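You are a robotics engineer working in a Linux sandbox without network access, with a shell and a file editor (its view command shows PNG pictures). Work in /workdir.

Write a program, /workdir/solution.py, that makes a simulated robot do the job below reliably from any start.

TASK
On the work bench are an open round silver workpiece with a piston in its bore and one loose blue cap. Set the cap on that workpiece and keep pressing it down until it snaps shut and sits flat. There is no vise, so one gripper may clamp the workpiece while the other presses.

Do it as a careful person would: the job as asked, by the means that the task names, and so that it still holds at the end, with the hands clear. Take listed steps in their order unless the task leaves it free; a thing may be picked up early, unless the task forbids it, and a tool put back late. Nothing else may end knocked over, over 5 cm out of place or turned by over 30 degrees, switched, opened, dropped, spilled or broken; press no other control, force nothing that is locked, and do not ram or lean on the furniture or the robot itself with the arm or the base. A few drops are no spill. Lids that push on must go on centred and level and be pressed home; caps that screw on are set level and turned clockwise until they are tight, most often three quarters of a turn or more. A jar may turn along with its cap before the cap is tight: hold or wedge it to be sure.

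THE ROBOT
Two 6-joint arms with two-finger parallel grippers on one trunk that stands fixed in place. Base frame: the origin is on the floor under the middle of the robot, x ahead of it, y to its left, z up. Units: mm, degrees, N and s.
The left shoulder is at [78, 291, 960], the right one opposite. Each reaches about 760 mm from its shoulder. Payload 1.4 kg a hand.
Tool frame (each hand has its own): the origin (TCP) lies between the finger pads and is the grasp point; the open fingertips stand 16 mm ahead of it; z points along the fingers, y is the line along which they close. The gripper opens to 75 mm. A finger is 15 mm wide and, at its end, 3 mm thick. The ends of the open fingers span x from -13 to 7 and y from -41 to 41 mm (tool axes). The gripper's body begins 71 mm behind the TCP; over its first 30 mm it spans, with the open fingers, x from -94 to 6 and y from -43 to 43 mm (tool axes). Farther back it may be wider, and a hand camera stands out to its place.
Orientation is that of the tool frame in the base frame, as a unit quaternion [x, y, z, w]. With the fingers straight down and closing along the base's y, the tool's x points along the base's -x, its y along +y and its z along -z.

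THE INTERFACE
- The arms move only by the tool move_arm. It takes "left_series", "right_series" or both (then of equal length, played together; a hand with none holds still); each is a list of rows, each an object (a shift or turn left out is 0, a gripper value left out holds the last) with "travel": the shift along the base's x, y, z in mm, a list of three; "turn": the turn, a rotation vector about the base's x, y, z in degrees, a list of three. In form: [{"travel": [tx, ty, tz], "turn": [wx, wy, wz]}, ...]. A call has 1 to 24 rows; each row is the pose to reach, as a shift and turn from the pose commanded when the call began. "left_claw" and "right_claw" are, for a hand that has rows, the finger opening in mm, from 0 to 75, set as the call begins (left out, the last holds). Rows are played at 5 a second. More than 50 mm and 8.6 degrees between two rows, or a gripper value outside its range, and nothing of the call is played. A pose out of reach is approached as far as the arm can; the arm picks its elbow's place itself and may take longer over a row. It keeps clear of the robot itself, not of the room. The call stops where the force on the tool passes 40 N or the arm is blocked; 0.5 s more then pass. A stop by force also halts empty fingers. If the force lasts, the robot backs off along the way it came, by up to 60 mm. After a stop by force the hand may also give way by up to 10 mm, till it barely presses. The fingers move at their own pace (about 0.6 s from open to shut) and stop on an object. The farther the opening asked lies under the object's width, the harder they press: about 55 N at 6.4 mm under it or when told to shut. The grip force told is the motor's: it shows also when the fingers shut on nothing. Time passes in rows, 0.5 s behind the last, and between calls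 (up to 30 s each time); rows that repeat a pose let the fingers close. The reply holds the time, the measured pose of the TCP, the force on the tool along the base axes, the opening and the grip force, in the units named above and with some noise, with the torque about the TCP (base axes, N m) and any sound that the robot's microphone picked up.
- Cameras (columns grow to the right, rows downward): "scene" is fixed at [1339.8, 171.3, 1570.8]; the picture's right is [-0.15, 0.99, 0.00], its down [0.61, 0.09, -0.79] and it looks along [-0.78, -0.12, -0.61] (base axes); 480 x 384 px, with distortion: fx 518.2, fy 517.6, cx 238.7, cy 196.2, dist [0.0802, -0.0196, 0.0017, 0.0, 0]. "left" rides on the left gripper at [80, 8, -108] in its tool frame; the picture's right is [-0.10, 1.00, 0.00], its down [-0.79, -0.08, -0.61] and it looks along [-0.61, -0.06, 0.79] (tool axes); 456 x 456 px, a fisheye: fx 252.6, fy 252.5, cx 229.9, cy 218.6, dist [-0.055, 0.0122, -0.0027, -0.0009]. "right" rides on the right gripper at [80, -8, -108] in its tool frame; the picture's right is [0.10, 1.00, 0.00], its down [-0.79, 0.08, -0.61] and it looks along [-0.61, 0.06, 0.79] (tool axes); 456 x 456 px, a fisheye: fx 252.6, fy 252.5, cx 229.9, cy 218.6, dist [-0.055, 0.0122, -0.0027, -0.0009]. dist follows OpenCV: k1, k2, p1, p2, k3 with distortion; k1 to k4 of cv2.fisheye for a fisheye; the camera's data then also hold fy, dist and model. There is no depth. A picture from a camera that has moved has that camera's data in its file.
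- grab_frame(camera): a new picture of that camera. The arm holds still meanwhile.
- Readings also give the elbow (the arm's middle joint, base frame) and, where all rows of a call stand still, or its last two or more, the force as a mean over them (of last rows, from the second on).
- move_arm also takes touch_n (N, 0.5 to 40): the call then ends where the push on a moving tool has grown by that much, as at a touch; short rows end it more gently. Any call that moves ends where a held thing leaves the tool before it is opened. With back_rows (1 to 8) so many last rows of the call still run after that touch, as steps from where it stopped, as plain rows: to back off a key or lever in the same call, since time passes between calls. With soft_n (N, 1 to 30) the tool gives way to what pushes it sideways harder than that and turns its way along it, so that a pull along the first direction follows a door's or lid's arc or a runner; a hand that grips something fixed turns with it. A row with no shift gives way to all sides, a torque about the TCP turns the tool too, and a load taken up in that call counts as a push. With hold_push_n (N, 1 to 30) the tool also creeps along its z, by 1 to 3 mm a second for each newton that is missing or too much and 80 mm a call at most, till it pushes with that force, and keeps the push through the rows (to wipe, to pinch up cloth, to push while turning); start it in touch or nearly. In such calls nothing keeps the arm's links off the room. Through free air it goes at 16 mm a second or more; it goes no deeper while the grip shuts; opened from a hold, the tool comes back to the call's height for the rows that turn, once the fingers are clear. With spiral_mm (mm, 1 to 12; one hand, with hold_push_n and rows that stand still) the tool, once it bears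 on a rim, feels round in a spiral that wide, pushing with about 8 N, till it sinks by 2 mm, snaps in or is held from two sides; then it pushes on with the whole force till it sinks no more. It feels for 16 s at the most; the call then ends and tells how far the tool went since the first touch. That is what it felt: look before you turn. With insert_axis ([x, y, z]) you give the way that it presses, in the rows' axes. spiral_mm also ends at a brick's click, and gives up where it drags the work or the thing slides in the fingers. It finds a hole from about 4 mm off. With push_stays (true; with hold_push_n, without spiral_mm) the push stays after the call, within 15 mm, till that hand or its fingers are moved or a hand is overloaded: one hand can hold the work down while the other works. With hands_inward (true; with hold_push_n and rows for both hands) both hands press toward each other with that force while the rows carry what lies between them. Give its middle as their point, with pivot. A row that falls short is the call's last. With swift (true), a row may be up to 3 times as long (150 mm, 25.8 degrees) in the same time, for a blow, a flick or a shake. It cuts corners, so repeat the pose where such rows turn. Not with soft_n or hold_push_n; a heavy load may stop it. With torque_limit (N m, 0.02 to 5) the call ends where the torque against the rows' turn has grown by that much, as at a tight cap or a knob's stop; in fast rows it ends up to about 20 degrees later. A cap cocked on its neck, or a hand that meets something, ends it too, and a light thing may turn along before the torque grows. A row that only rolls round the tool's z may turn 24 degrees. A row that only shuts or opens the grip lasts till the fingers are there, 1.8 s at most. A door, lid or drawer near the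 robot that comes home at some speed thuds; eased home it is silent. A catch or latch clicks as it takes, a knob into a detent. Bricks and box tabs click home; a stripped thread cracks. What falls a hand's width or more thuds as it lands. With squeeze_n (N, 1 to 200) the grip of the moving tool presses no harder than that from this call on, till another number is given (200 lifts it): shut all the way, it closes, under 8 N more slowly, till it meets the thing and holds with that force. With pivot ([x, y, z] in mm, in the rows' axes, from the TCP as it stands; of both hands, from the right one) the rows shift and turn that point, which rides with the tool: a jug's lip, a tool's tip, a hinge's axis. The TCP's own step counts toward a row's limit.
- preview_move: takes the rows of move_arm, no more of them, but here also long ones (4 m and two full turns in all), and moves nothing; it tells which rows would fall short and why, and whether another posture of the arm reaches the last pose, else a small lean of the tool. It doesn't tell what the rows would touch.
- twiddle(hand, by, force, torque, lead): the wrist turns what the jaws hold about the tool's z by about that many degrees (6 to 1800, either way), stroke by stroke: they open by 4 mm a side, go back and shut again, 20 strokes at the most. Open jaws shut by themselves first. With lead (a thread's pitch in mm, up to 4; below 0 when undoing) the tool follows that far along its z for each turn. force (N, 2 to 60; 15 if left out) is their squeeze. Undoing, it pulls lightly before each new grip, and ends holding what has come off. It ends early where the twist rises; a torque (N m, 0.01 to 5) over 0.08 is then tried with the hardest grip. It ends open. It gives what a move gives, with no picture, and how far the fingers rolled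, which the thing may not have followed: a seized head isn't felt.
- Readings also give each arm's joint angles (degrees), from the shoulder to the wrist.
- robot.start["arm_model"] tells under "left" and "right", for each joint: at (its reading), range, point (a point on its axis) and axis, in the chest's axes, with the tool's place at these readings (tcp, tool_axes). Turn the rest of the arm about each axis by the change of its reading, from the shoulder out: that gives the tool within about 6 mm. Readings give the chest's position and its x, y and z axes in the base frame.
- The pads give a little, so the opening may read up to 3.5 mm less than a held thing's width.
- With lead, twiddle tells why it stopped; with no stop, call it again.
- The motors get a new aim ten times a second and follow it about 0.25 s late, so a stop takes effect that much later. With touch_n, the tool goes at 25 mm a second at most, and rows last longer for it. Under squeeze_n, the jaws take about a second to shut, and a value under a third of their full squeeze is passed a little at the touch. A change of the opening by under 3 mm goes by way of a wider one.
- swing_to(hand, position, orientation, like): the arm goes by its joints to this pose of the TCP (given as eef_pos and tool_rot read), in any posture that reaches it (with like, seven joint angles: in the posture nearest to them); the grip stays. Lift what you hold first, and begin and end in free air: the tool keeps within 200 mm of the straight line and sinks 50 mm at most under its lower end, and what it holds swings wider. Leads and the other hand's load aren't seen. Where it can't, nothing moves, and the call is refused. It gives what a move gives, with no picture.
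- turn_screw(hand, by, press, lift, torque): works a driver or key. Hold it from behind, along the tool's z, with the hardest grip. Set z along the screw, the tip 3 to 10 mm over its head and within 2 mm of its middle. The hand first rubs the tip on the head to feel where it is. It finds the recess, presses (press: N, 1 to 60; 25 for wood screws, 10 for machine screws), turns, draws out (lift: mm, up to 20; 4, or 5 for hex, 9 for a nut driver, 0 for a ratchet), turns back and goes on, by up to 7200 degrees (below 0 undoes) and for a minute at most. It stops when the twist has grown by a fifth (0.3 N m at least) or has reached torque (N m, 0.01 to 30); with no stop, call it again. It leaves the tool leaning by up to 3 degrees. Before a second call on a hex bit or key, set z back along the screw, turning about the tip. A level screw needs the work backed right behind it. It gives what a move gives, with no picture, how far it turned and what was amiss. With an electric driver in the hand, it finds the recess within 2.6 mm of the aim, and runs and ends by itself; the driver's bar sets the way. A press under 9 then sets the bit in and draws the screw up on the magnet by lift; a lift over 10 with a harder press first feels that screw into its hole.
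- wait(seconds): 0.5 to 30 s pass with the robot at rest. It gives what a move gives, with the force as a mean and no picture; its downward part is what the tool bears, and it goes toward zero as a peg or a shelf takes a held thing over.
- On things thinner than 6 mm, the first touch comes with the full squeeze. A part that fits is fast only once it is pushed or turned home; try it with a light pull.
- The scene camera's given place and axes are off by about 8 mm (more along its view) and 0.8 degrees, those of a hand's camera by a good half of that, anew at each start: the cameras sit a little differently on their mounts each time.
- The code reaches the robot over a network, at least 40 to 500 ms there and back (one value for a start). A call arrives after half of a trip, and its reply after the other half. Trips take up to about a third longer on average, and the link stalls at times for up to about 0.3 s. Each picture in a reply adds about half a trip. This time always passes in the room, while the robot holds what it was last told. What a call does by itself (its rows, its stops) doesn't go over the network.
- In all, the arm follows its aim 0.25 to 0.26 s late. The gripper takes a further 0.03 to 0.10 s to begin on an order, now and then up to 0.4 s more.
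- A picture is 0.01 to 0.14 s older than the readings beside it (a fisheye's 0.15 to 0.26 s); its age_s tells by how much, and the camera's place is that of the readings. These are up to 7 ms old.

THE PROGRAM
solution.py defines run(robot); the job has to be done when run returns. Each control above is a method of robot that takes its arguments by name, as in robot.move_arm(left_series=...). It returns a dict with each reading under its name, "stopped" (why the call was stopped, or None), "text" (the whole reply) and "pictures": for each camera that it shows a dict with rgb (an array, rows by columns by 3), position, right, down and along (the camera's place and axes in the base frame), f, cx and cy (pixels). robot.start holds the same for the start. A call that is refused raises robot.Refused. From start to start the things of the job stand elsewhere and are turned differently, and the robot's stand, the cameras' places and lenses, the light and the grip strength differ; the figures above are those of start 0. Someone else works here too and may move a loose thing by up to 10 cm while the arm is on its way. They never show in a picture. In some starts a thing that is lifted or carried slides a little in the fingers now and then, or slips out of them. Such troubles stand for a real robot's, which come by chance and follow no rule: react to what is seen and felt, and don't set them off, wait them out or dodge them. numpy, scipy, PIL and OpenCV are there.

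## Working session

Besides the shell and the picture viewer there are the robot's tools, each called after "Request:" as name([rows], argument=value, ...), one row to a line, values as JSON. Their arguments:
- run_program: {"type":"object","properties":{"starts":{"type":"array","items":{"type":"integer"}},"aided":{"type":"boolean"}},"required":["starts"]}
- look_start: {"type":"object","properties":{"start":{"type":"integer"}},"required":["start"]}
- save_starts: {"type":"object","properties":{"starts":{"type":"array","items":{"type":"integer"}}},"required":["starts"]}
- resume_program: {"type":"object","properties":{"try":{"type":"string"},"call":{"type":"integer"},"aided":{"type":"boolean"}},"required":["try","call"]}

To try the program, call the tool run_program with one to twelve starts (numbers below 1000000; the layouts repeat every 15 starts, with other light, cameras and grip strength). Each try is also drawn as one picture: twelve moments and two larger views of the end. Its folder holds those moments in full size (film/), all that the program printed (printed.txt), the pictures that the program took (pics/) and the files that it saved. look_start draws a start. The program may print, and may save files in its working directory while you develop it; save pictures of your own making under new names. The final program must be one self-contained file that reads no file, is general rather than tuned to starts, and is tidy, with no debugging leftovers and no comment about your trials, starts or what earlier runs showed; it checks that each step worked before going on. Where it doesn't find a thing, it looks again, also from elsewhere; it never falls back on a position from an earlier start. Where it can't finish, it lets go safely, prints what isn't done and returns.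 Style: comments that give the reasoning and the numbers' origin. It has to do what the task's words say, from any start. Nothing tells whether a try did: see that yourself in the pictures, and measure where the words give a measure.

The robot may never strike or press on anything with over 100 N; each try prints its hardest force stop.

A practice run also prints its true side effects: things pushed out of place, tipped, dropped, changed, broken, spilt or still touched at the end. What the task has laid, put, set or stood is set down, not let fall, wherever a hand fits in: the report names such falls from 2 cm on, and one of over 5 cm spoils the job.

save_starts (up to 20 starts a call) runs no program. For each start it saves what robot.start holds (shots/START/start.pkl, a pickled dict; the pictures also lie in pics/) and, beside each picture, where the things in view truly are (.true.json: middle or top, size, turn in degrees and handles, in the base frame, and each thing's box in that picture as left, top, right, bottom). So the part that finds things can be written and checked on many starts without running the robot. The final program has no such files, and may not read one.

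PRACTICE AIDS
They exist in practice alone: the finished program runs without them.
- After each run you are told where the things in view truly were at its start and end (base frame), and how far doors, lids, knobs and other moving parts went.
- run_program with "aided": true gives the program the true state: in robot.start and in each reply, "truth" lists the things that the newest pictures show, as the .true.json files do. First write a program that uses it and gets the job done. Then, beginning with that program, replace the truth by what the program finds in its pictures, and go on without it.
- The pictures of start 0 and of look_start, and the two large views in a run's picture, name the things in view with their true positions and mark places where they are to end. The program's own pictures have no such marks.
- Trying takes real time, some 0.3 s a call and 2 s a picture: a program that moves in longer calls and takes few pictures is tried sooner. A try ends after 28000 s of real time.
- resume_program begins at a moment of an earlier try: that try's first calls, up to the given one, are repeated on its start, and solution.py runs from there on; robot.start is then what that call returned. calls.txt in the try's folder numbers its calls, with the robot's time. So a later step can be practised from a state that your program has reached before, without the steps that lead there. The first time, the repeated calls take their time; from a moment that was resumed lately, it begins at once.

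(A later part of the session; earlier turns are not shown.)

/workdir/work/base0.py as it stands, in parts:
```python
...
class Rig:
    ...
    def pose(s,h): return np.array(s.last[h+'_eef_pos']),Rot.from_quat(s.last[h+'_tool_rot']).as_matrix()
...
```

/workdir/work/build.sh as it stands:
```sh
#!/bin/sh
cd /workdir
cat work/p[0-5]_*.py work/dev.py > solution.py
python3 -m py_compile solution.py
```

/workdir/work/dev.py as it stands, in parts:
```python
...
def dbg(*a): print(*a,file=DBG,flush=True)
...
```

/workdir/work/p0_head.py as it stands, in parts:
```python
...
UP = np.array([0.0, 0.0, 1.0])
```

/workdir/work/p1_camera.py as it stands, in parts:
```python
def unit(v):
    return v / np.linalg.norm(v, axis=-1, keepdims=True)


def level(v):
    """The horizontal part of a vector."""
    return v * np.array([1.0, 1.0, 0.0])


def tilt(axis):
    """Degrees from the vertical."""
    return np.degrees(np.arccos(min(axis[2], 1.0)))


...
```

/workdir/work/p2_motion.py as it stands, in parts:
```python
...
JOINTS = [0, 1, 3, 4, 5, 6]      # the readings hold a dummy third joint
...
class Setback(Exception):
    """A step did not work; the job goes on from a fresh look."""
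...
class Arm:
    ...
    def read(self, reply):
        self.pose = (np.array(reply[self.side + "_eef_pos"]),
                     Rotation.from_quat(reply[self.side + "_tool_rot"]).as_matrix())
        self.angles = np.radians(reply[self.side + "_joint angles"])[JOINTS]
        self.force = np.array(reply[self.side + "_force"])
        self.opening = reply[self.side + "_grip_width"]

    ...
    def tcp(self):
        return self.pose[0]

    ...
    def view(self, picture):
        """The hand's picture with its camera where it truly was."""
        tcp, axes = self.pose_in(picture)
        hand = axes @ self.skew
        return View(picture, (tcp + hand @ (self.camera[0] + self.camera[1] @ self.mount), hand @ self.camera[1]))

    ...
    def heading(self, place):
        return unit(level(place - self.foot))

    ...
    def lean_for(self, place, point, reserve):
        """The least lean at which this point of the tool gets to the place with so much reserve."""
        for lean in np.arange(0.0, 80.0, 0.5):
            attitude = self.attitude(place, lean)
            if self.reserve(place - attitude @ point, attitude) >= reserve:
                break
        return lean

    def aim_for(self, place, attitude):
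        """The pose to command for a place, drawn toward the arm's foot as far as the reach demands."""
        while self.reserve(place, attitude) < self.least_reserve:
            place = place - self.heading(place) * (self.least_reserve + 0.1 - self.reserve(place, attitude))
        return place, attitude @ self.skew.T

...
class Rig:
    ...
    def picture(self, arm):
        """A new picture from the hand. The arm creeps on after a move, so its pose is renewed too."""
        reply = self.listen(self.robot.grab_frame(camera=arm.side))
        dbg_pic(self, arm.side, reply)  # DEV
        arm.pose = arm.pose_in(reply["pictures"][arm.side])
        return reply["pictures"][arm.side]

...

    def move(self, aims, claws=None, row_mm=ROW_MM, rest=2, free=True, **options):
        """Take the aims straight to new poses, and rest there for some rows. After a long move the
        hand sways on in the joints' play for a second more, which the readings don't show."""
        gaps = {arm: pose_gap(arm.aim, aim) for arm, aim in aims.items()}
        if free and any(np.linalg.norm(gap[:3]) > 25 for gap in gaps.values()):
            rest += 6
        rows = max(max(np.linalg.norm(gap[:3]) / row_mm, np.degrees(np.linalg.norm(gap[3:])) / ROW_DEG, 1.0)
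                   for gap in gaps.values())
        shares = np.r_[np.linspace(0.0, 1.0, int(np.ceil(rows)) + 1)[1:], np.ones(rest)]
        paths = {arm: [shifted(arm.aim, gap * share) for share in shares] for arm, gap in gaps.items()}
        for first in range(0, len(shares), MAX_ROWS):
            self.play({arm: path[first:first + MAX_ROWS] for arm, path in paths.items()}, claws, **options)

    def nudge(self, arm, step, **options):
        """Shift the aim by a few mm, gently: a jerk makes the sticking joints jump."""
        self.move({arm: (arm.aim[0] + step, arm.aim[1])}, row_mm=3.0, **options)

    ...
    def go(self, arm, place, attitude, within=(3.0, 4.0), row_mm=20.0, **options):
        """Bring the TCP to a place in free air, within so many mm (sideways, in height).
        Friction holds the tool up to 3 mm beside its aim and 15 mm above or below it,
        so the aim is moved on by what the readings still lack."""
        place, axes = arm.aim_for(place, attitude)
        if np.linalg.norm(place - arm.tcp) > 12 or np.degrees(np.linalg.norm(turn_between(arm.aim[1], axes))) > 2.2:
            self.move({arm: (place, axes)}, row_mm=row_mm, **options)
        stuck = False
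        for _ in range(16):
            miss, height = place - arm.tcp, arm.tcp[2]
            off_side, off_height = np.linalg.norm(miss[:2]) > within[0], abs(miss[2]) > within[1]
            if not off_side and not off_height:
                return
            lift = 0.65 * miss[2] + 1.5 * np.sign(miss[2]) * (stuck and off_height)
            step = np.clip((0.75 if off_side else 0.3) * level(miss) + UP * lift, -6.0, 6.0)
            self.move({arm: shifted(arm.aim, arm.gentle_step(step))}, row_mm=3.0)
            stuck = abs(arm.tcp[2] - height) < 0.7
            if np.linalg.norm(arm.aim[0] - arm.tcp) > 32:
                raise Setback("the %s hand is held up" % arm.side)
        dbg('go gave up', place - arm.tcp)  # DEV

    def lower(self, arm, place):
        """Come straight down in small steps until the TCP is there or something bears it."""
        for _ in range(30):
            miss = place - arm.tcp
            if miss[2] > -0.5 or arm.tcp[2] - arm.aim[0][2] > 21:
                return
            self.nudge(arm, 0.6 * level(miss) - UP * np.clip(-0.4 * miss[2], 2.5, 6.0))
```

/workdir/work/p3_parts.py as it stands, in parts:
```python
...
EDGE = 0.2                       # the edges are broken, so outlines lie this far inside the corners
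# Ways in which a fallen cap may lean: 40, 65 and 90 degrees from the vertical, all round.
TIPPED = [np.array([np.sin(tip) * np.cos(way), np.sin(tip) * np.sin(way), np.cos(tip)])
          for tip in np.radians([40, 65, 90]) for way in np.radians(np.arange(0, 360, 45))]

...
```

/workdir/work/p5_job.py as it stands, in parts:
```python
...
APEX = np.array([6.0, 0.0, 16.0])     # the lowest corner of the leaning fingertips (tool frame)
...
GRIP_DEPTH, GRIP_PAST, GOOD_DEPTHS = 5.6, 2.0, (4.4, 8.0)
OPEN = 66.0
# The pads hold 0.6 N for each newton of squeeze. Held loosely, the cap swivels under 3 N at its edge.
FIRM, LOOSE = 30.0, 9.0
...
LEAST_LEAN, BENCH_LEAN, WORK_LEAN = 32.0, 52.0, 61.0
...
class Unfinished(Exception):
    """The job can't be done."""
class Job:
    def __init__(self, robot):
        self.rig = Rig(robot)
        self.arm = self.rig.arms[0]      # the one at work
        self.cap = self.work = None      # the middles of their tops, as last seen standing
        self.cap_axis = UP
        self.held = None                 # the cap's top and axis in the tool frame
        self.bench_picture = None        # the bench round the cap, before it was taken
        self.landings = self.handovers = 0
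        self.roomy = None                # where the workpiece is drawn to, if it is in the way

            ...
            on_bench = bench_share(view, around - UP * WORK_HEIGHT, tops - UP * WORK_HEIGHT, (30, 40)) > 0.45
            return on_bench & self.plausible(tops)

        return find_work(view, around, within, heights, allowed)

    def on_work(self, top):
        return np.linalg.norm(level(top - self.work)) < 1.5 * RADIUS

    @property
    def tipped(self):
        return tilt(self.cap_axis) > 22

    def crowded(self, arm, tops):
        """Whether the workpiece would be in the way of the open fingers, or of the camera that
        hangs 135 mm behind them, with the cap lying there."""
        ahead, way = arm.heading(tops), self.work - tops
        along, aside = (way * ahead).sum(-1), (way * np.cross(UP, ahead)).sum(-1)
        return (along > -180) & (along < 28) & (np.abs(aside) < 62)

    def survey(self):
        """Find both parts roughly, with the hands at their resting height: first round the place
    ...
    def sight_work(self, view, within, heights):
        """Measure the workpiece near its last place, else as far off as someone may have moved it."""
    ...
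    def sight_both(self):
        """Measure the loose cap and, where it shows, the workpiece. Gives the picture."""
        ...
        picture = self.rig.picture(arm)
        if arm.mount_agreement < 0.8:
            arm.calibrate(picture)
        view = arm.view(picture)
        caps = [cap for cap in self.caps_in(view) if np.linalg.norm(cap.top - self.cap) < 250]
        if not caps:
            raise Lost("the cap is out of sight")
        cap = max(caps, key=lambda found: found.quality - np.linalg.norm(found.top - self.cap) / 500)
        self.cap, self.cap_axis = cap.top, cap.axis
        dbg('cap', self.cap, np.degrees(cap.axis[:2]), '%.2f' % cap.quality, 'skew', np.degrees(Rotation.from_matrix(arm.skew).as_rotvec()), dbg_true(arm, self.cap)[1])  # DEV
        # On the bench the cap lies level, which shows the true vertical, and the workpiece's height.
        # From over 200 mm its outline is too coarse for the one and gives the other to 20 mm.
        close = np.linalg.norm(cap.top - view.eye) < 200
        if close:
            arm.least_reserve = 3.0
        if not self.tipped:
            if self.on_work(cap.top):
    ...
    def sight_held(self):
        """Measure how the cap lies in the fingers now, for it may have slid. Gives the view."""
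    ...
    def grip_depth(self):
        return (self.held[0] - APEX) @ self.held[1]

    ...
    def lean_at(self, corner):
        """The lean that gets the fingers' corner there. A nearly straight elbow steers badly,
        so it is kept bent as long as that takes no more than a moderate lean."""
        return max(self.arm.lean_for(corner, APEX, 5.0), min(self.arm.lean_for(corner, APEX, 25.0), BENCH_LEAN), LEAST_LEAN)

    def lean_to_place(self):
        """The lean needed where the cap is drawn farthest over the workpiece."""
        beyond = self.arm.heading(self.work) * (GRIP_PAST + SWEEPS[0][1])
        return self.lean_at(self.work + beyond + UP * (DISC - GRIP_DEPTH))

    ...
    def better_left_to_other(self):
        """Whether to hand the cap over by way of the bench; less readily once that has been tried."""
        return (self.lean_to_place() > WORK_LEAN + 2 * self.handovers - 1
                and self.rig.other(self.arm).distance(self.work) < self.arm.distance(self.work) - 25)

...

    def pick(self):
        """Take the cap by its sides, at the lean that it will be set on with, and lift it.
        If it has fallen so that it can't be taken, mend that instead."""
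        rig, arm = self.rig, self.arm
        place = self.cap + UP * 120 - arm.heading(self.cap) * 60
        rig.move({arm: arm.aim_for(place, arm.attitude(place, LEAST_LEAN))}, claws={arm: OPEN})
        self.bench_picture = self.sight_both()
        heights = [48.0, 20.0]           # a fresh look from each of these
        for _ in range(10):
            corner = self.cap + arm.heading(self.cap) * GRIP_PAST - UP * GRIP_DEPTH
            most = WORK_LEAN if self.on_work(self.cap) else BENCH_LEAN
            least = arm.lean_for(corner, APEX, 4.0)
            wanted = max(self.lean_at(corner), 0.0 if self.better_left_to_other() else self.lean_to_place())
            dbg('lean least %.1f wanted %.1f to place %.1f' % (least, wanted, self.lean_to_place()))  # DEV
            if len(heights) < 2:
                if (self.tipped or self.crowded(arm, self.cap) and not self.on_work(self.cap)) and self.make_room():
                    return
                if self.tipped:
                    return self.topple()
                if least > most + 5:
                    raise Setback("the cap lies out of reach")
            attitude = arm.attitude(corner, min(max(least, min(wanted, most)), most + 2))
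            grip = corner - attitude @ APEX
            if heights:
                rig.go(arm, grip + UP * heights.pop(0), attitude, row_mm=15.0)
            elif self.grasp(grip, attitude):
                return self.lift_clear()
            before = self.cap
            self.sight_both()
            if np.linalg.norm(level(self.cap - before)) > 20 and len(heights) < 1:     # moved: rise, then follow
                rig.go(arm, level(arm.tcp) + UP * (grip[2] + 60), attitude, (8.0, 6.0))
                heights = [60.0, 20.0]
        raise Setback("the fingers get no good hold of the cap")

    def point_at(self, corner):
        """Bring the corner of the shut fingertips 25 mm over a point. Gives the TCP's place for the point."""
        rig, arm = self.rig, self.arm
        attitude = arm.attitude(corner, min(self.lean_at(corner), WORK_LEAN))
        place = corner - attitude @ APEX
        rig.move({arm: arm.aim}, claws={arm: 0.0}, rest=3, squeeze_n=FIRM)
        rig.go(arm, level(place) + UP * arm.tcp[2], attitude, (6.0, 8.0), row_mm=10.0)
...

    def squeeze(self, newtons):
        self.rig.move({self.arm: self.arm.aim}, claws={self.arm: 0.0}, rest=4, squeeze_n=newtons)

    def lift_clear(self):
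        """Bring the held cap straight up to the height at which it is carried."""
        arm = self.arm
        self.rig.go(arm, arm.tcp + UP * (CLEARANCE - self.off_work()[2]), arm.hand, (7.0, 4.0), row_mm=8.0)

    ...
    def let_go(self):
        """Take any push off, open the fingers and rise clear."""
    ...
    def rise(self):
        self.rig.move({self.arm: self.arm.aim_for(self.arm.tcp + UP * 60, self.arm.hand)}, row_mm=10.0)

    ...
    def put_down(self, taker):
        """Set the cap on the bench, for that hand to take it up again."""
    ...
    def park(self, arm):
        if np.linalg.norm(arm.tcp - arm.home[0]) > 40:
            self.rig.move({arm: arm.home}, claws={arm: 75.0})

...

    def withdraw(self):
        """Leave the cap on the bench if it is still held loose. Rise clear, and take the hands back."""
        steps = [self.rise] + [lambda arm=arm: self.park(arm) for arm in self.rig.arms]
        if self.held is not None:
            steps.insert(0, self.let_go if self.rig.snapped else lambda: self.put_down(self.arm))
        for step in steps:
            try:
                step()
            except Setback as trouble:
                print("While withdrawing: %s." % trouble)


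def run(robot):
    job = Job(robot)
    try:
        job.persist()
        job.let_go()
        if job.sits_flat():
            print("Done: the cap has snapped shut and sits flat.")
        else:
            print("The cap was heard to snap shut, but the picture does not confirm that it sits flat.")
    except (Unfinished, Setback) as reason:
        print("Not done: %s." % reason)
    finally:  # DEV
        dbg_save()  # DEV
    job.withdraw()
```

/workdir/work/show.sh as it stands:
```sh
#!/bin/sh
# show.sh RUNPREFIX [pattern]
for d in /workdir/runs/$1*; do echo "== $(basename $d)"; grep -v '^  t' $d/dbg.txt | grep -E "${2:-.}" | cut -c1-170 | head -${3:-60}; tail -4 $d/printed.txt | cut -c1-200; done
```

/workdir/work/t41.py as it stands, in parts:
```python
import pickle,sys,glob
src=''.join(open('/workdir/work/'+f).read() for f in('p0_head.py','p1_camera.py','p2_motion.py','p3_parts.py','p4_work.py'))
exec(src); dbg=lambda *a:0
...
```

```bash
cd /workdir/work && python3 - <<'E'
s=open('p2_motion.py').read()
s=s.replace('''        self.angles = np.radians(reply[self.side + "_joint angles"])[JOINTS]
''','''        self.posture = list(reply[self.side + "_joint angles"])
        self.angles = np.radians(self.posture)[JOINTS]
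''')
s=s.replace('''        self.force = np.array(reply[self.side + "_force"])
''','''        self.force = np.array(reply[self.side + "_force"])  # DEV
''')
s=s.replace('''    def move(self, aims,''','''    def anchor(self, arm):
        """After a stop under load the robot's aim lies up to 15 mm from ours. A swing to the
        very pose that the hand is in, in free air, moves nothing and makes them agree again."""
        try:
            self.robot.swing_to(hand=arm.side, position=arm.tcp.tolist(), like=arm.posture,
                                orientation=Rotation.from_matrix(arm.pose[1]).as_quat().tolist())
        except self.robot.Refused:
            return
        arm.aim = arm.pose

    def move(self, aims,''')
s=s.replace('''            if np.linalg.norm(arm.aim[0] - arm.tcp) > 32:''','''            if np.linalg.norm(arm.aim[0] - arm.tcp) > 36:        # the joints then push with over 4 N''')
open('p2_motion.py','w').write(s)

s=open('p5_job.py').read()
a=s.index("    def pick(self):"); b=s.index("    def squeeze(self")
s=s[:a]+'''    def pick(self):
        """Take the cap by its sides, at the lean that it will be set on with, and lift it.
        If the workpiece is in the way, make room instead."""
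        rig, arm = self.rig, self.arm
        place = self.cap + UP * 120 - arm.heading(self.cap) * 60
        rig.move({arm: arm.aim_for(place, arm.attitude(place, LEAST_LEAN))}, claws={arm: OPEN})
        self.bench_picture = self.sight_both()
        heights = [48.0, 20.0]           # a fresh look from each of these
        for _ in range(10):
            corner = self.cap + arm.heading(self.cap) * GRIP_PAST - UP * GRIP_DEPTH
            least = arm.lean_for(corner, APEX, 4.0)
            wanted = max(self.lean_at(corner), 0.0 if self.better_left_to_other() else self.lean_to_place())
            crowded = self.crowded(arm, self.cap) and not self.on_work(self.cap)
            dbg('lean least %.1f wanted %.1f to place %.1f' % (least, wanted, self.lean_to_place()))  # DEV
            if len(heights) < 2:
                if (crowded or self.tipped) and self.make_room():
                    return
                if self.tipped:
                    raise Unfinished("the cap has fallen on its edge")
                if least > WORK_LEAN + 5:
                    raise Setback("the cap lies out of reach")
            # More lean than BENCH_LEAN serves only if the reach demands it; it is then a far cap
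            # near the bench's front edge, beyond which the camera hangs free.
            most = WORK_LEAN if self.on_work(self.cap) else BENCH_LEAN
            attitude = arm.attitude(corner, min(max(least, min(wanted, most)), WORK_LEAN + 2))
            grip, opening = corner - attitude @ APEX, NARROW if crowded else OPEN
            if heights:
                rig.go(arm, grip + UP * heights.pop(0), attitude, row_mm=15.0, claws={arm: opening})
            elif self.grasp(grip, attitude, opening):
                return self.lift_clear()
            before = self.cap
            self.sight_both()
            if np.linalg.norm(level(self.cap - before)) > 20 and len(heights) < 1:     # moved: rise, then follow
                rig.go(arm, level(arm.tcp) + UP * (grip[2] + 60), attitude, (8.0, 6.0))
                heights = [60.0, 20.0]
        raise Setback("the fingers get no good hold of the cap")

    def make_room(self):
        """Hook the shut fingertips into the bore and draw the workpiece aside, by 38 mm in all: inside
        the 50 mm that it may move. A cap that leans on it then comes down flat. False if that is done."""
        rig, arm = self.rig, self.arm
        if self.roomy is None:
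            aside = np.cross(UP, arm.heading(self.cap))
            self.roomy = self.work + aside * np.copysign(38.0, aside @ (self.work - self.cap))
        way = level(self.roomy - self.work)
        if not 14 < np.linalg.norm(way) < 50:
            return False
        attitude = arm.attitude(self.work, min(self.lean_at(self.work), WORK_LEAN))
        # The gap between the piston's pin and the bore's wall lies 7 mm out and is 5 mm deep.
        hook = unit(way) * 7.0 - attitude @ APEX
        rig.move({arm: arm.aim}, claws={arm: 0.0}, rest=3, squeeze_n=FIRM)
        rig.go(arm, level(self.work + hook) + UP * arm.tcp[2], attitude, (6.0, 8.0), row_mm=10.0)
        rig.go(arm, self.work + hook + UP * 22.0, attitude, row_mm=8.0)
        work = self.sight_work(arm.view(rig.picture(arm)), 25, 6)
        self.work = work.top if work else self.work
        rig.lower(arm, self.work + hook - UP * 8.0)
        dbg('shove from', arm.tcp - self.work - hook, 'way', way)  # DEV
        rig.move({arm: (arm.aim[0] + way + unit(way) * 5.0, arm.aim[1])}, row_mm=3.0, free=False)
        dbg('shove to', arm.tcp - self.work - hook)  # DEV
        self.rise()
        return True

    def grasp(self, grip, attitude, opening):
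        """Shut the fingers on the cap. If the arm has crept meanwhile, open them again."""
        rig, arm = self.rig, self.arm
        rig.go(arm, grip + UP * max(0.0, min(8.0, arm.tcp[2] - grip[2])), attitude, (1.0, 3.5), row_mm=5.0)
        rig.go(arm, grip, attitude, (1.5, 1.6), row_mm=3.0)
        dbg('grip miss', arm.tcp - grip)  # DEV
        # An aim left below the tool would let it creep on down.
        slack = UP * np.clip(arm.tcp[2] - arm.aim[0][2] - 2.0, 0.0, 6.0)
        self.held = (self.cap - arm.tcp) @ arm.hand * [1, 0, 1], UP @ arm.hand
        rig.nudge(arm, slack, claws={arm: 0.0}, rest=6, squeeze_n=FIRM)
        dbg('sag', arm.tcp - grip)  # DEV
        self.sight_held()
        if GOOD_DEPTHS[0] < self.grip_depth() < GOOD_DEPTHS[1]:
            return True
        self.held = None
        rig.move({arm: arm.aim}, claws={arm: opening}, rest=3)
        return False

'''+s[b:]
s=s.replace("OPEN = 66.0\n","OPEN, NARROW = 66.0, 50.0        # the narrow opening is for a cap close to the workpiece\n")
s=s.replace("        self.cap_axis = UP\n","        self.tipped = False              # whether the loose cap leans on something\n")
s=s.replace('''    @property
    def tipped(self):
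        return tilt(self.cap_axis) > 22

''','')
s=s.replace("self.cap, self.cap_axis = cap.top, cap.axis","self.cap, self.tipped = cap.top, tilt(cap.axis) > 22")
s=s.replace('''            self.lift_clear()
            if isinstance(setback, Lost):
                self.put_down(self.arm)
        else:
            self.let_go()
        if isinstance(setback, Lost):
            self.survey()
''','''            self.lift_clear()
        else:
            self.let_go()
        self.rig.anchor(self.arm)
        if isinstance(setback, Lost):
            if self.held is not None:
                self.put_down(self.arm)
            self.survey()
''')
a=s.index("    def withdraw(self):"); b=s.index("def run(robot)")
s=s[:a]+'''    def withdraw(self):
        """Leave the cap on the bench if it is still held loose. Let go, rise, and take the hands back."""
        steps = [self.let_go] + [lambda arm=arm: self.park(arm) for arm in self.rig.arms]
        if self.held is not None and not self.rig.snapped:
            steps.insert(0, lambda: self.put_down(self.arm))
        for step in steps:
            try:
                step()
            except Setback as trouble:
                print("While withdrawing: %s." % trouble)


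'''+s[b:]
open('p5_job.py','w').write(s)
s=open('p3_parts.py').read()
s=s.replace("# Ways in which a fallen cap may lean: 40, 65 and 90 degrees","# Ways in which a fallen cap may lean: 40 and 70 degrees").replace("np.radians([40, 65, 90])","np.radians([40, 70])")
open('p3_parts.py','w').write(s)
E
sh build.sh
```

```text
(no output)
```

Request:
run_program(starts=[0,60,75,61,71,73,70,74], aided=true)

```text
start 0: the program ran to its end; ended at 292 s after 172 calls; force stops 0; side effects: none; picture: runs/049_start0/film.png
truly, at the start (base frame, mm): capped workpiece middle [656.0, 100.0, 797.0], turned -90.0 degrees; fitted piston middle [656.0, 100.0, 800.0], turned -170.0 degrees
truly, at the end (base frame, mm): capped workpiece middle [655.0, 101.0, 797.0], turned -90.0 degrees; cap middle [655.0, 101.0, 813.0], turned -76.0 degrees
Done: the cap has snapped shut and sits flat.

start 60: the program ran to its end; ended at 323 s after 146 calls; force stops 0; side effects: capped silver was pushed out of place; picture: runs/049_start60/film.png
truly, at the start (base frame, mm): capped workpiece middle [656.0, 100.0, 797.0], turned -90.0 degrees
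truly, at the end (base frame, mm): capped workpiece middle [655.0, 156.0, 797.0], turned -106.0 degrees
Not done: the cap lies out of reach.

start 75: the program ran to its end; ended at 195 s after 110 calls; force stops 0; side effects: none; picture: runs/049_start75/film.png
truly, at the start (base frame, mm): capped workpiece middle [656.0, 100.0, 797.0], turned -90.0 degrees; fitted piston middle [656.0, 100.0, 800.0], turned -170.0 degrees
truly, at the end (base frame, mm): capped workpiece middle [655.0, 102.0, 797.0], turned -90.0 degrees; cap middle [655.0, 102.0, 813.0], turned -77.0 degrees
truly, parts that move: kitchen scale tare button slides from 0 (shut) to 2 (open) mm: -0 at the start, -0 to -0 on the way, -0 at the end
Done: the cap has snapped shut and sits flat.

start 61: the program ran to its end; ended at 211 s after 122 calls; force stops 0; side effects: none; picture: runs/049_start61/film.png
truly, at the start (base frame, mm): capped workpiece middle [700.0, 78.0, 797.0], turned -90.0 degrees; fitted piston middle [700.0, 78.0, 800.0], turned -170.0 degrees
truly, at the end (base frame, mm): capped workpiece middle [699.0, 78.0, 797.0], turned -88.0 degrees; cap middle [699.0, 78.0, 813.0], turned -72.0 degrees
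truly, parts that move: kitchen scale tare button slides from 0 (shut) to 2 (open) mm: -0 at the start, -0 to -0 on the way, -0 at the end
Done: the cap has snapped shut and sits flat.

start 71: the program ran to its end; ended at 282 s after 166 calls; force stops 0; side effects: none; picture: runs/049_start71/film.png
truly, at the start (base frame, mm): capped workpiece middle [700.0, 92.0, 797.0], turned -90.0 degrees; cap middle [710.0, -80.0, 791.0], turned -90.0 degrees; fitted piston middle [700.0, 92.0, 800.0], turned -170.0 degrees
truly, at the end (base frame, mm): capped workpiece middle [708.0, 127.0, 797.0], turned -91.0 degrees; cap middle [708.0, 127.0, 813.0], turned -70.0 degrees
truly, parts that move: kitchen scale tare button slides from 0 (shut) to 2 (open) mm: -0 at the start, -0 to -0 on the way, -0 at the end
Done: the cap has snapped shut and sits flat.

start 73: the program ran to its end; ended at 176 s after 87 calls; force stops 0; side effects: none; picture: runs/049_start73/film.png
truly, at the start (base frame, mm): capped workpiece middle [683.0, 50.0, 797.0], turned -90.0 degrees; fitted piston middle [683.0, 50.0, 800.0], turned -170.0 degrees; cap middle [660.0, -80.0, 791.0], turned -90.0 degrees
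truly, at the end (base frame, mm): capped workpiece middle [682.0, 51.0, 797.0], turned -90.0 degrees; cap middle [682.0, 51.0, 813.0], turned -75.0 degrees
Done: the cap has snapped shut and sits flat.

start 70: the program ran to its end; ended at 137 s after 81 calls; force stops 0; side effects: none; picture: runs/049_start70/film.png
truly, at the start (base frame, mm): capped workpiece middle [723.0, 0.0, 797.0], turned -90.0 degrees; cap middle [710.0, -130.0, 791.0], turned -90.0 degrees; fitted piston middle [723.0, 0.0, 800.0], turned -170.0 degrees
truly, at the end (base frame, mm): capped workpiece middle [718.0, -2.0, 797.0], turned -89.0 degrees; cap middle [718.0, -2.0, 813.0], turned -78.0 degrees
truly, parts that move: kitchen scale tare button slides from 0 (shut) to 2 (open) mm: -0 at the start, -0 to -0 on the way, -0 at the end
Done: the cap has snapped shut and sits flat.

start 74: the program ran to its end; ended at 136 s after 70 calls; force stops 0; side effects: none; picture: runs/049_start74/film.png
truly, at the start (base frame, mm): capped workpiece middle [683.0, 50.0, 797.0], turned -90.0 degrees; cap middle [660.0, -80.0, 791.0], turned -90.0 degrees; fitted piston middle [683.0, 50.0, 800.0], turned -170.0 degrees
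truly, at the end (base frame, mm): capped workpiece middle [680.0, 48.0, 797.0], turned -90.0 degrees; cap middle [680.0, 48.0, 813.0], turned -80.0 degrees
truly, parts that move: left press button slides from 0 (shut) to 4 (open) mm: -0 at the start, -0 to -0 on the way, -0 at the end; kitchen scale tare button slides from 0 (shut) to 2 (open) mm: -0 at the start, -0 to -0 on the way, -0 at the end; measure button slides from 0 (shut) to 4 (open) mm: -0 at the start, -0 to -0 on the way, -0 at the end
Done: the cap has snapped shut and sits flat.
```

```bash
cd /workdir/work && sh show.sh 049_start60 . 75
```

```text
== 049_start60
[pic 0] mount right [-2.1 -1.8  4. ] 0.95
[pic 1] mount left [ 3.7 -0.2 -3.4] 0.95
survey [753.6 -11.3 748.3] [(array([ 605.9, -293.8,  788.9]), 0.4), (array([726.9,  67.2, 732.4]), 0.63)]
[pic 2] cap [720.6 -25.3 787.3] [ 0.1 -0.3] 0.85 skew [0. 0. 0.] TRUE [  -0.  -140.8  -25. ] tilt 0 W [656. 100.]
work [818.6 114.  795. ] 0.57 
lean least 56.5 wanted 56.5 to place 79.5
[pic 3] cap [717.7 -27.5 793.1] [0.3 0.1] 0.77 skew [0. 0. 0.] TRUE [   0.1 -140.8  -25. ] tilt 0 W [656. 100.]
lean least 56.0 wanted 56.0 to place 79.5
[pic 4] cap [718.9 -28.  794.4] [ 0.1 -0. ] 0.79 skew [ 0.  -0.3 -0. ] TRUE [   0.3 -140.8  -25. ] tilt 0 W [656. 100.]
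lean least 56.0 wanted 56.5 to place 79.5
grip miss [-0.2 -0.3  0.4]
sag [-1.5 -0.6 -1.1]
[pic 5] held [-1.4  0.2 10. ] [-0.5 -1.2] 0.81 depth 9.5
[pic 6] cap [720.2 -27.4 795.9] [-0.7 -0.1] 0.82 skew [ 0.1 -0.4 -0.1] TRUE [   0.3 -140.8  -25. ] tilt 0 W [656. 100.]
lean least 56.0 wanted 56.0 to place 79.5
grip miss [ 0.3  0.3 -0.6]
sag [-1.  -0.6 -2.1]
[pic 7] held [0.6 0.  7.8] [ 0.  -0.4] 0.75 depth 9.1
[pic 8] cap [718.8 -28.  795.6] [-0.5 -0.3] 0.79 skew [-0.   0.3  0. ] TRUE [   0.3 -140.8  -25. ] tilt 0 W [656. 100.]
lean least 55.0 wanted 55.0 to place 79.5
grip miss [-0.4 -0.2  0.2]
sag [-0.9 -0.4 -1.3]
[pic 9] held [-0.2 -0.  10. ] [1.  0.6] 0.67 depth 8.5
[pic 10] cap [718.8 -28.3 796.2] [0.3 0.2] 0.80 skew [ 0.1  0.9 -0.1] TRUE [  -0.  -141.7  -25. ] tilt 0 W [656. 100.]
lean least 55.0 wanted 55.5 to place 79.5
grip miss [0.6 0.9 1.2]
sag [1.2 0.6 2.2]
[pic 11] held [5.5 0.2 8.5] [ 0.4 -0.3] 0.70 depth 4.6
spot [646.8  51.7 783.2]
!! stopped in row 11 (right hand): the held thing left the tool; the commanded pose is now the measured one ['stopped in row 11 (right hand): the held thing left the tool
!! setback stopped in row 11 (right hand): the held thing left the tool; the commanded pose is now the measured one
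[pic 12] !! setback the cap is not in the fingers
[pic 13] cap [779.5   2.8 772.8] [11.4 -0.9] 1.00 skew [0. 0. 0.] TRUE [113.5 -36.4 -25. ] tilt 0 W [656. 100.]
work [904.3 166.5 773.1] 0.33 (array([656.2,  93.4, 800.7]), '0.71')
lean least 79.5 wanted 79.5 to place 41.0
[pic 14] cap [757.7  23.  797.3] [0.4 2.5] 0.92 skew [0. 0. 0.] TRUE [113. -38. -25.] tilt 0 W [656. 100.]
lean least 68.5 wanted 69.0 to place 41.0
[pic 15] work [648.7 123.3 808.6] 0.76 
shove from [ 1.5 -0.4 -7.5] way [14.  35.3  0. ]
shove to [10.4 35.3 -6.9]
[pic 16] cap [771.6   9.9 780.3] [11.8 -4.3] 0.99 skew [-1.1  0.6  2.2] TRUE [135.4 -88.4 -25. ] tilt 0 W [655. 156.]
work [660.8 156.8 800.6] 0.75 
lean least 79.5 wanted 79.5 to place 37.5
[pic 17] cap [754.3  22.3 798. ] [0.6 0.1] 0.90 skew [-1.1  0.6  2.2] TRUE [134.8 -89.3 -25. ] tilt 0 W [655. 156.]
lean least 68.0 wanted 68.5 to place 38.5
!! setback the cap lies out of reach
[pic 18] cap [773.3  11.3 783.9] [12.6 -4.5] 1.00 skew [-1.2  0.1  2.5] TRUE [135.2 -88.8 -25. ] tilt 0 W [655. 156.]
work [671.  159.2 795.2] 0.75 
lean least 79.5 wanted 79.5 to place 40.0
[pic 19] cap [757.5  22.4 797.1] [-1.  -0.2] 0.86 skew [-1.2  0.1  2.5] TRUE [134.7 -89.6 -25. ] tilt 0 W [655. 156.]
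lean least 68.0 wanted 68.5 to place 39.5
!! setback the cap lies out of reach
[pic 20] cap [770.7  12.1 780.7] [12.7 -4. ] 1.00 skew [-1.  1.  2.] TRUE [135.2 -88.7 -25. ] tilt 0 W [655. 156.]
work [660.8 158.3 800.1] 0.74 
lean least 79.5 wanted 79.5 to place 37.0
[pic 21] cap [755.2  22.3 797.2] [1. 0.] 0.92 skew [-1.  1.  2.] TRUE [134.8 -89.4 -25. ] tilt 0 W [655. 156.]
lean least 68.5 wanted 69.0 to place 38.5
!! setback the cap lies out of reach
[pic 22] cap [773.4  11.4 783.9] [12.6 -4.6] 1.00 skew [-1.2  0.1  2.3] TRUE [135.2 -88.8 -25. ] tilt 0 W [655. 156.]
work [661.8 157.8 802.6] 0.78 
lean least 79.5 wanted 79.5 to place 38.5
[pic 23] cap [756.2  22.4 797.6] [-0.2  0.2] 0.95 skew [-1.2  0.1  2.3] TRUE [134.7 -89.5 -25. ] tilt 0 W [655. 156.]
lean least 68.5 wanted 68.5 to place 38.5
!! setback the cap lies out of reach
[pic 24] cap [773.9  11.6 781.6] [12.3 -3.8] 1.00 skew [-1.2  0.4  2.4] TRUE [135.1 -88.9 -25. ] tilt 0 W [655. 156.]
work [662.4 158.1 800.7] 0.73 
lean least 79.5 wanted 79.5 to place 38.0
[pic 25] cap [755.6  23.6 798.4] [ 0.6 -0.1] 0.91 skew [-1.2  0.4  2.4] TRUE [134.6 -89.6 -25. ] tilt 0 W [655. 156.]
lean least 68.5 wanted 69.0 to place 39.0
!! setback the cap lies out of reach
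[pic 26] cap [770.4  12.4 785.6] [12.1 -4.3] 1.00 skew [-1.3 -0.2  2.5] TRUE [135.2 -88.8 -25. ] tilt 0 W [655. 156.]
work [664.8 157.9 799.5] 0.77 
lean least 79.5 wanted 79.5 to place 39.0
[pic 27] cap [755.6  22.4 797.8] [-0.7 -0. ] 0.78 skew [-1.3 -0.2  2.5] TRUE [134.7 -89.4 -25. ] tilt 0 W [655. 156.]
lean least 68.0 wanted 68.5 to place 39.0
Not done: the cap lies out of reach.
```

```bash
cd /workdir/work && sh show.sh 049_start71 'cap \[|setback|shove|pressed|lean|spot|held|^work' 60; sh show.sh 049_start0 'cap \[|setback|shove|pressed|lean|spot|held|sag' 60
```

```text
== 049_start71
[pic 2] cap [733.5 -67.8 795.5] [11.2  3.8] 0.94 skew [0. 0. 0.] TRUE [ -46.6 -165.9  -25. ] tilt 0 W [700.  92.]
work [716.4 111.  809.9] 0.60 
lean least 55.5 wanted 56.0 to place 79.5
[pic 3] cap [714.2 -74.2 804.1] [-1.4 -1.4] 0.98 skew [0. 0. 0.] TRUE [ -46.7 -165.9  -25. ] tilt 0 W [700.  92.]
lean least 48.0 wanted 52.0 to place 79.5
[pic 4] cap [714.4 -75.9 803.5] [-0.5 -0.4] 0.88 skew [ 0.5  1.8 -0.7] TRUE [ -46.2 -166.   -25. ] tilt 0 W [700.  92.]
lean least 48.0 wanted 52.0 to place 79.5
[pic 5] held [-4.4 -0.7 15.3] [-0.2 -0. ] 0.76 depth 8.5
[pic 6] cap [718.5 -74.2 804.7] [0.3 0.5] 0.82 skew [ 0.6  2.3 -0.9] TRUE [ -46. -165.  -25.] tilt 0 W [700.  92.]
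lean least 49.5 wanted 52.0 to place 79.5
[pic 7] held [ 3.1 -0.1  6.9] [-0.4  0.5] 0.86 depth 7.8
spot [646.6  53.8 791.8]
[pic 8] cap [662.3  46.2 782.9] [13.9 -3.9] 1.00 skew [0. 0. 0.] TRUE [-28.8 -57.7 -25. ] tilt 0 W [700.  92.]
work [704.2  93.2 795.6] 0.72 
lean least 40.0 wanted 52.0 to place 52.0
[pic 9] cap [654.9  46.7 791.4] [1.3 1. ] 0.93 skew [0. 0. 0.] TRUE [-28.6 -57.8 -25. ] tilt 0 W [700.  92.]
lean least 40.0 wanted 52.0 to place 52.0
shove from [ 5.2 -1.6 -7.4] way [14.8 35.   0. ]
shove to [14.6 33.  -6.9]
[pic 11] cap [662.4  46.  786.5] [12.4 -5.6] 1.00 skew [-0.8 -0.9  1.1] TRUE [-23.  -92.2 -25. ] tilt 0 W [708. 126.]
work [724.5 127.9 794.5] 0.74 
lean least 41.5 wanted 52.0 to place 52.0
[pic 12] cap [656.   48.1 791.3] [0.2 0.1] 0.95 skew [-0.8 -0.9  1.1] TRUE [-22.9 -92.2 -25. ] tilt 0 W [708. 126.]
work [712.  126.1 803.7] 0.73 
lean least 40.0 wanted 52.0 to place 52.0
[pic 13] cap [ 789.1 -163.   805.7] [ 3.1 -2.6] 0.79 skew [-0.9 -1.   1.2] TRUE [ -7.4 -94.7 -25. ] tilt 0 W [708. 126.]
lean least 79.5 wanted 79.5 to place 52.0
[pic 14] !! setback the cap is out of sight
[pic 17] cap [666.3  47.2 786.2] [11.5 -5.1] 0.96 skew [-0.9 -1.   1.2] TRUE [-23.4 -92.1 -25. ] tilt 0 W [708. 126.]
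work [713.3 129.4 802.7] 0.70 
lean least 42.5 wanted 52.0 to place 52.0
[pic 18] cap [656.6  48.2 791.3] [-0.2 -0.1] 0.91 skew [-0.9 -1.   1.2] TRUE [-23.  -92.2 -25. ] tilt 0 W [708. 126.]
work [711.5 126.2 803.7] 0.69 
lean least 40.0 wanted 52.0 to place 52.0
[pic 19] cap [657.1  46.1 791.9] [-0.3  0.2] 0.78 skew [-0.8 -0.9  1.1] TRUE [-22.7 -92.2 -25. ] tilt 0 W [708. 126.]
lean least 40.0 wanted 52.0 to place 52.0
[pic 20] held [ 2.1 -0.2 10.3] [0.9 0.3] 0.88 depth 6.6
[pic 21] held [2.7 0.1 9.4] [0.3 0.6] 0.89 depth 6.6
work [712.1 127.7 803.7] 0.67 
[pic 22] held [2.7 0.1 9.7] [0.2 0.3] 1.00 depth 6.5
work [715.6 126.3 802.9] 0.68 
[pic 23] held [2.7 0.1 9.5] [-0.4  0.9] 0.84 depth 6.6
work [712.8 126.9 804.4] 0.55 
[pic 26] held [2.4 0.  9.3] [ 0.8 -0.5] 0.76 depth 6.9
pressed 13 True gap 0.5 tilt 0.9 [ 0.8 -0.2 -3.5] Fz 2.3 TRUE [ 0.  0. -3.] tilt 0 W [709. 127.]
Done: the cap has snapped shut and sits flat.
== 049_start0
[pic 2] cap [719.7 -26.4 787.5] [ 0.5 -0.5] 0.89 skew [0. 0. 0.] TRUE [   0.1 -140.8  -25. ] tilt 0 W [656. 100.]
lean least 56.0 wanted 56.5 to place 63.0
[pic 3] cap [717.1 -27.5 793.4] [ 0.4 -0.2] 0.83 skew [0. 0. 0.] TRUE [   0.1 -140.8  -25. ] tilt 0 W [656. 100.]
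lean least 55.5 wanted 56.0 to place 63.0
[pic 4] cap [717.7 -26.4 795.1] [ 0.3 -0.2] 0.81 skew [ 0.2 -0.3 -0.2] TRUE [  -0.1 -140.8  -25. ] tilt 0 W [656. 100.]
lean least 56.0 wanted 56.5 to place 63.5
sag [-1.3 -0.3 -1.7]
[pic 5] held [-6.1 -0.2 14.3] [-0.3  0.6] 0.71 depth 10.9
[pic 6] cap [720.4 -25.2 795.6] [-0.1  0.4] 0.80 skew [ 0.3 -0.5 -0.4] TRUE [   0.8 -141.2  -25. ] tilt 0 W [656. 100.]
lean least 57.0 wanted 57.5 to place 63.5
sag [-0.8  0.3 -2.3]
[pic 7] held [0.6 0.1 7.1] [-0.2 -0.8] 0.81 depth 9.5
[pic 8] cap [717.4 -27.  796.2] [-0.3 -0. ] 0.79 skew [ 0.1 -0.6 -0.1] TRUE [   0.  -140.8  -25. ] tilt 0 W [656. 100.]
lean least 55.5 wanted 56.0 to place 63.0
sag [-0.6 -0.4  1.8]
[pic 9] held [-2.2 -0.4 20.3] [ 0.1 -1.5] 0.70 depth 4.2
[pic 10] cap [720.1 -25.8 795.6] [ 0.4 -0.2] 0.82 skew [ 0.  -0.3 -0.1] TRUE [   0.4 -139.8  -25. ] tilt 0 W [656. 100.]
lean least 57.0 wanted 57.5 to place 63.5
sag [-1.2 -0.4 -1.7]
[pic 11] held [1.4 0.1 7. ] [-0.6 -0. ] 0.78 depth 8.9
[pic 12] cap [718.2 -26.3 795.9] [-0.1  0.4] 0.79 skew [ 0.2 -0.6 -0.3] TRUE [   0.3 -139.8  -25. ] tilt 0 W [656. 100.]
lean least 56.5 wanted 57.0 to place 64.0
sag [0.2 0.5 7.8]
[pic 13] !! setback the cap is not in the fingers
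[pic 14] cap [731.6 -25.4 786.2] [11.6  4.1] 1.00 skew [ 0.  -0.7 -0. ] TRUE [   0.9 -143.   -25. ] tilt 0 W [656. 100.]
lean least 60.5 wanted 61.0 to place 62.5
[pic 15] cap [718.9 -31.4 794.5] [-0.1 -0.3] 0.88 skew [ 0.  -0.7 -0. ] TRUE [   1.1 -143.   -25. ] tilt 0 W [656. 100.]
lean least 55.5 wanted 56.0 to place 62.0
[pic 16] cap [719.3 -31.4 794.8] [-0.1 -0.2] 0.81 skew [ 0.1 -0.4 -0.2] TRUE [   1.1 -143.   -25. ] tilt 0 W [656. 100.]
lean least 55.5 wanted 56.0 to place 62.0
sag [1.8 0.4 2.6]
[pic 17] held [ 4.5  0.2 10.3] [0.7 0.5] 0.77 depth 4.4
[pic 18] cap [720.2 -31.6 795.7] [0.9 0.3] 0.79 skew [ 0.2 -0.3 -0.4] TRUE [   0.9 -143.9  -25. ] tilt 0 W [656. 100.]
lean least 57.5 wanted 57.5 to place 63.0
sag [-1.6 -1.3 -4.8]
[pic 19] held [-3.4  0.3  8.2] [-1.2 -0.1] 0.82 depth 12.2
[pic 20] cap [720.2 -31.1 796.3] [-1.6 -0.1] 0.84 skew [ 0.3 -1.2 -0.4] TRUE [   1.3 -145.2  -25. ] tilt 0 W [656. 100.]
lean least 55.5 wanted 55.5 to place 61.0
sag [-0.6  0.3 -0.5]
[pic 21] held [0.7 0.2 9.9] [0.8 0.1] 0.74 depth 7.8
spot [648.1  24.9 783.1]
[pic 22] cap [661.7  16.5 787.9] [13.  -2.5] 0.97 skew [0. 0. 0.] TRUE [ 24.7 -71.3 -25. ] tilt 0 W [656. 100.]
lean least 43.0 wanted 48.0 to place 44.5
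[pic 23] cap [652.2  23.  795.5] [0.9 2.9] 0.86 skew [0. 0. 0.] TRUE [ 24.5 -71.3 -25. ] tilt 0 W [656. 100.]
lean least 40.0 wanted 45.0 to place 41.5
[pic 24] cap [653.8  28.1 796.4] [0.1 0.1] 0.88 skew [-2.   0.4  2.3] TRUE [ 24.  -71.5 -25. ] tilt 0 W [656. 100.]
lean least 40.0 wanted 45.0 to place 41.5
sag [-0.6  1.  -0. ]
[pic 25] held [ 0.9 -0.5 10.6] [-0.3  0.6] 0.79 depth 7.4
[pic 26] held [ 1.2 -0.4 10. ] [1.1 0.1] 0.85 depth 7.7
[pic 27] held [ 1.3 -0.4  9.9] [0.3 0.5] 0.90 depth 7.6
[pic 28] held [ 1.4 -0.4  9.6] [ 1.2 -0.2] 0.87 depth 7.8
[pic 29] held [ 1.3 -0.4  9.9] [1.1 0.1] 0.90 depth 7.7
[pic 32] held [ 1.4 -0.3  9.5] [0.3 0.2] 0.88 depth 7.8
pressed 13 True gap 0.0 tilt 0.4 [-2.2  0.6 -3.2] Fz 2.9 TRUE [ 0.  0. -3.] tilt 0 W [655. 101.]
Done: the cap has snapped shut and sits flat.
```

```bash
cd /workdir/work && cat lib.py t26.py; python3 t26.py 049_start60 0,1,2,3; n=$(grep -n "^spot" ../runs/049_start60/dbg.txt | head -1 | cut -d: -f1); sed -n "$((n-5)),$((n+12))p" ../runs/049_start60/dbg.txt | cut -c1-150
```

```text
import glob,sys,time
for f in sorted(glob.glob('/workdir/work/p[0-4]_*.py')): exec(compile(open(f).read(),f,'exec'))
import pickle
from PIL import Image, ImageDraw
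np.set_printoptions(precision=1,suppress=True,linewidth=170)
def logs(pat):
    for d in sorted(glob.glob('/workdir/runs/'+pat)):
        try: yield d.split('/')[-1],pickle.load(open(d+'/log.pkl','rb'))
        except FileNotFoundError: pass
def tr(e,n):
    L=[np.array(t['centre']) for t in e['truth'] if t['name']==n and t['centre'][1]>-330 and t['centre'][0]<880]
    return L[0] if L else None
def tile(v,P,half=None,size=260,marks=None,text='',stretch=True):
    c=v.project(np.array(P,float)); half=half or int(1.0*40*v.focal[0]/np.linalg.norm(P-v.eye))
    x,y=int(c[0])-half,int(c[1])-half
    a=np.array(Image.fromarray(v.rgb.astype(np.uint8)).crop((x,y,x+2*half,y+2*half))).astype(float)
    if stretch:
        lo,hi=np.percentile(a[a>0],[3,99.5]) if (a>0).any() else (0,1); a=np.clip((a-lo)/(hi-lo+1),0,1)*255
    im=Image.fromarray(a.astype(np.uint8)).resize((size,size),Image.BICUBIC); dr=ImageDraw.Draw(im)
    for m,col in (marks or []):
        for u in (m+.5-[x,y])*size/(2*half): dr.point([tuple(u),(u[0]+1,u[1])],fill=col)
    if v.fisheye: im=im.rotate(180)
    ImageDraw.Draw(im).text((2,2),text,fill='yellow'); return im
def sheet(T,cols=6,out='/workdir/work/a.png'):
    s=T[0].size[0]; W=Image.new('RGB',(s*cols,s*((len(T)+cols-1)//cols)))
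    for k,t in enumerate(T): W.paste(t,((k%cols)*s,(k//cols)*s))
    W.save(out)
def view_of(e):
    """View with the arm's calibration as logged"""
    pic=e['pic']
    if e['name']=='scene': return View(pic)
    a=e['arms'][e['name']]; eye,ea=camera_pose(pic); axes=ea@a['camera'][1].T; tcp=eye-axes@a['camera'][0]; hand=axes@a['skew']
    return View(pic,(tcp+hand@(a['camera'][0]+a['camera'][1]@a['mount']),hand@a['camera'][1]))
def wmarks(v,w,col='red'):
    edges=WORK_EDGES@facing(w.top,w.axis,v.eye); return (v.project(w.top+edges[:,0]),col)
def tool_of(e):
    a=e['arms'][e['name']]; eye,ea=camera_pose(e['pic']); axes=ea@a['camera'][1].T; return eye-axes@a['camera'][0],axes@a['skew']
def cmarks(v,c,col='red'):
    axes=facing(c.top,c.axis,v.eye); return (v.project(c.top+cap_outline(axes@(v.eye-c.top))[:,0]@axes),col)
class Fake:
    def __init__(s,v,img): s.__dict__=dict(v.__dict__); s.project=v.project; s.rgb=np.repeat(img[...,None],3,2)
from lib import *
for name,L in logs(sys.argv[1]):
    T=[]
    for i in map(int,sys.argv[2].split(',')):
        e=L[i]; print(i,e['name'],e['tag'],'age',e['pic'].get('age_s'),'true cap',tr(e,'cap'),'eye',np.array(e['pic']['position']),'along',np.round(e['pic']['along'],2).tolist())
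        v=View(e['pic']); im=Image.fromarray(e['pic']['rgb']); dr=ImageDraw.Draw(im)
        for n,c in(('cap','red'),('capped workpiece','lime')):
            if tr(e,n) is not None:
                u=v.project(tr(e,n)); dr.ellipse([u[0]-3,u[1]-3,u[0]+3,u[1]+3],outline=c)
        im=im.rotate(180); ImageDraw.Draw(im).text((2,2),str(i),fill='yellow'); T.append(im.resize((456,456)))
    sheet(T,3)
0 right persist/survey age 0.22 true cap [710. -30. 791.] eye [ 387.6 -197.9 1097. ] along [0.8, 0.32, -0.51]
1 left persist/survey age 0.162 true cap [710. -30. 791.] eye [ 426.6  189.5 1038.5] along [0.8, -0.33, -0.5]
2 right pick/sight_both age 0.223 true cap [710. -30. 791.] eye [ 487.7 -130.5  920.5] along [0.84, 0.41, -0.35]
3 right pick/sight_both age 0.226 true cap [710. -30. 791.] eye [575.9 -93.7 836.3] along [0.9, 0.44, 0.08]
sag [1.2 0.6 2.2]
[pic 11] held [5.5 0.2 8.5] [ 0.4 -0.3] 0.70 depth 4.6
  t 87.7 r at [710.6 -31.9 834.3] err [ -2.   -0.4 -13.2] [-0.4  0.9 -0. ] F [ 4.6  1.8 -2.1] w 38.3 q3 27
  t 89.6 r at [710.2 -32.  841.1] err [ -3.   -0.7 -12.4] [-0.5  1.4 -0. ] F [-0.3 -0.7 -1.2] w 38.3 q3 25
  t 91.3 r at [711.4 -31.9 845.6] err [ -2.6  -0.8 -12.1] [-0.5  1.2 -0. ] F [ 0.1 -0.3 -2.6] w 38.3 q3 25
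spot [646.8  51.7 783.2]
  t 94.5 r at [681.8  30.1 850.5] err [ 14.9 -32.8  -7.2] [-0.3  0.6 -3. ] F [-8.  -5.2  0.2] w 9.8 q3 29
!! stopped in row 11 (right hand): the held thing left the tool; the commanded pose is now the measured one ['stopped in row 11 (right hand): the held
!! setback stopped in row 11 (right hand): the held thing left the tool; the commanded pose is now the measured one
  t 96.0 r at [681.9  29.9 850.8] err [ 0.1 -0.2  0.3] [0. 0. 0.] F [1.2 0.9 0.4] w 0.2 q3 29
[pic 12] !! setback the cap is not in the fingers
  t 98.7 r at [680.8  30.3 850.2] err [0.1 1.8 6.4] [ 0.2 -0.6  0.1] F [6.7 3.7 0.6] w 0.2 q3 28
  t 101.0 r at [681.5  29.  849.6] err [0.8 0.5 5.8] [ 0.3 -0.5 -0. ] F [-2.9 -0.8  0.9] w 66.2 q3 28
  t 105.0 r at [671.8  23.5 895.1] err [ -1.1  -0.9 -14.5] [-0.5  0.9  0. ] F [ 0.1  0.4 -1.6] w 66.2 q3 28
  t 110.9 r at [ 255.4 -103.1 1023.5] err [ 3.5 -0.6 -0.9] [-0.1 -0.1  0. ] F [3.  2.4 1.5] w 75.1 q3 85
  t 115.8 l at [567.1  85.1 962.5] err [2.3 1.3 2.5] [-0.2 -0.8 -0.2] F [-7.4  3.3 -1.6] w 66.1 q3 48
[pic 13] cap [779.5   2.8 772.8] [11.4 -0.9] 1.00 skew [0. 0. 0.] TRUE [113.5 -36.4 -25. ] tilt 0 W [656. 100.]
work [904.3 166.5 773.1] 0.33 (array([656.2,  93.4, 800.7]), '0.71')
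```

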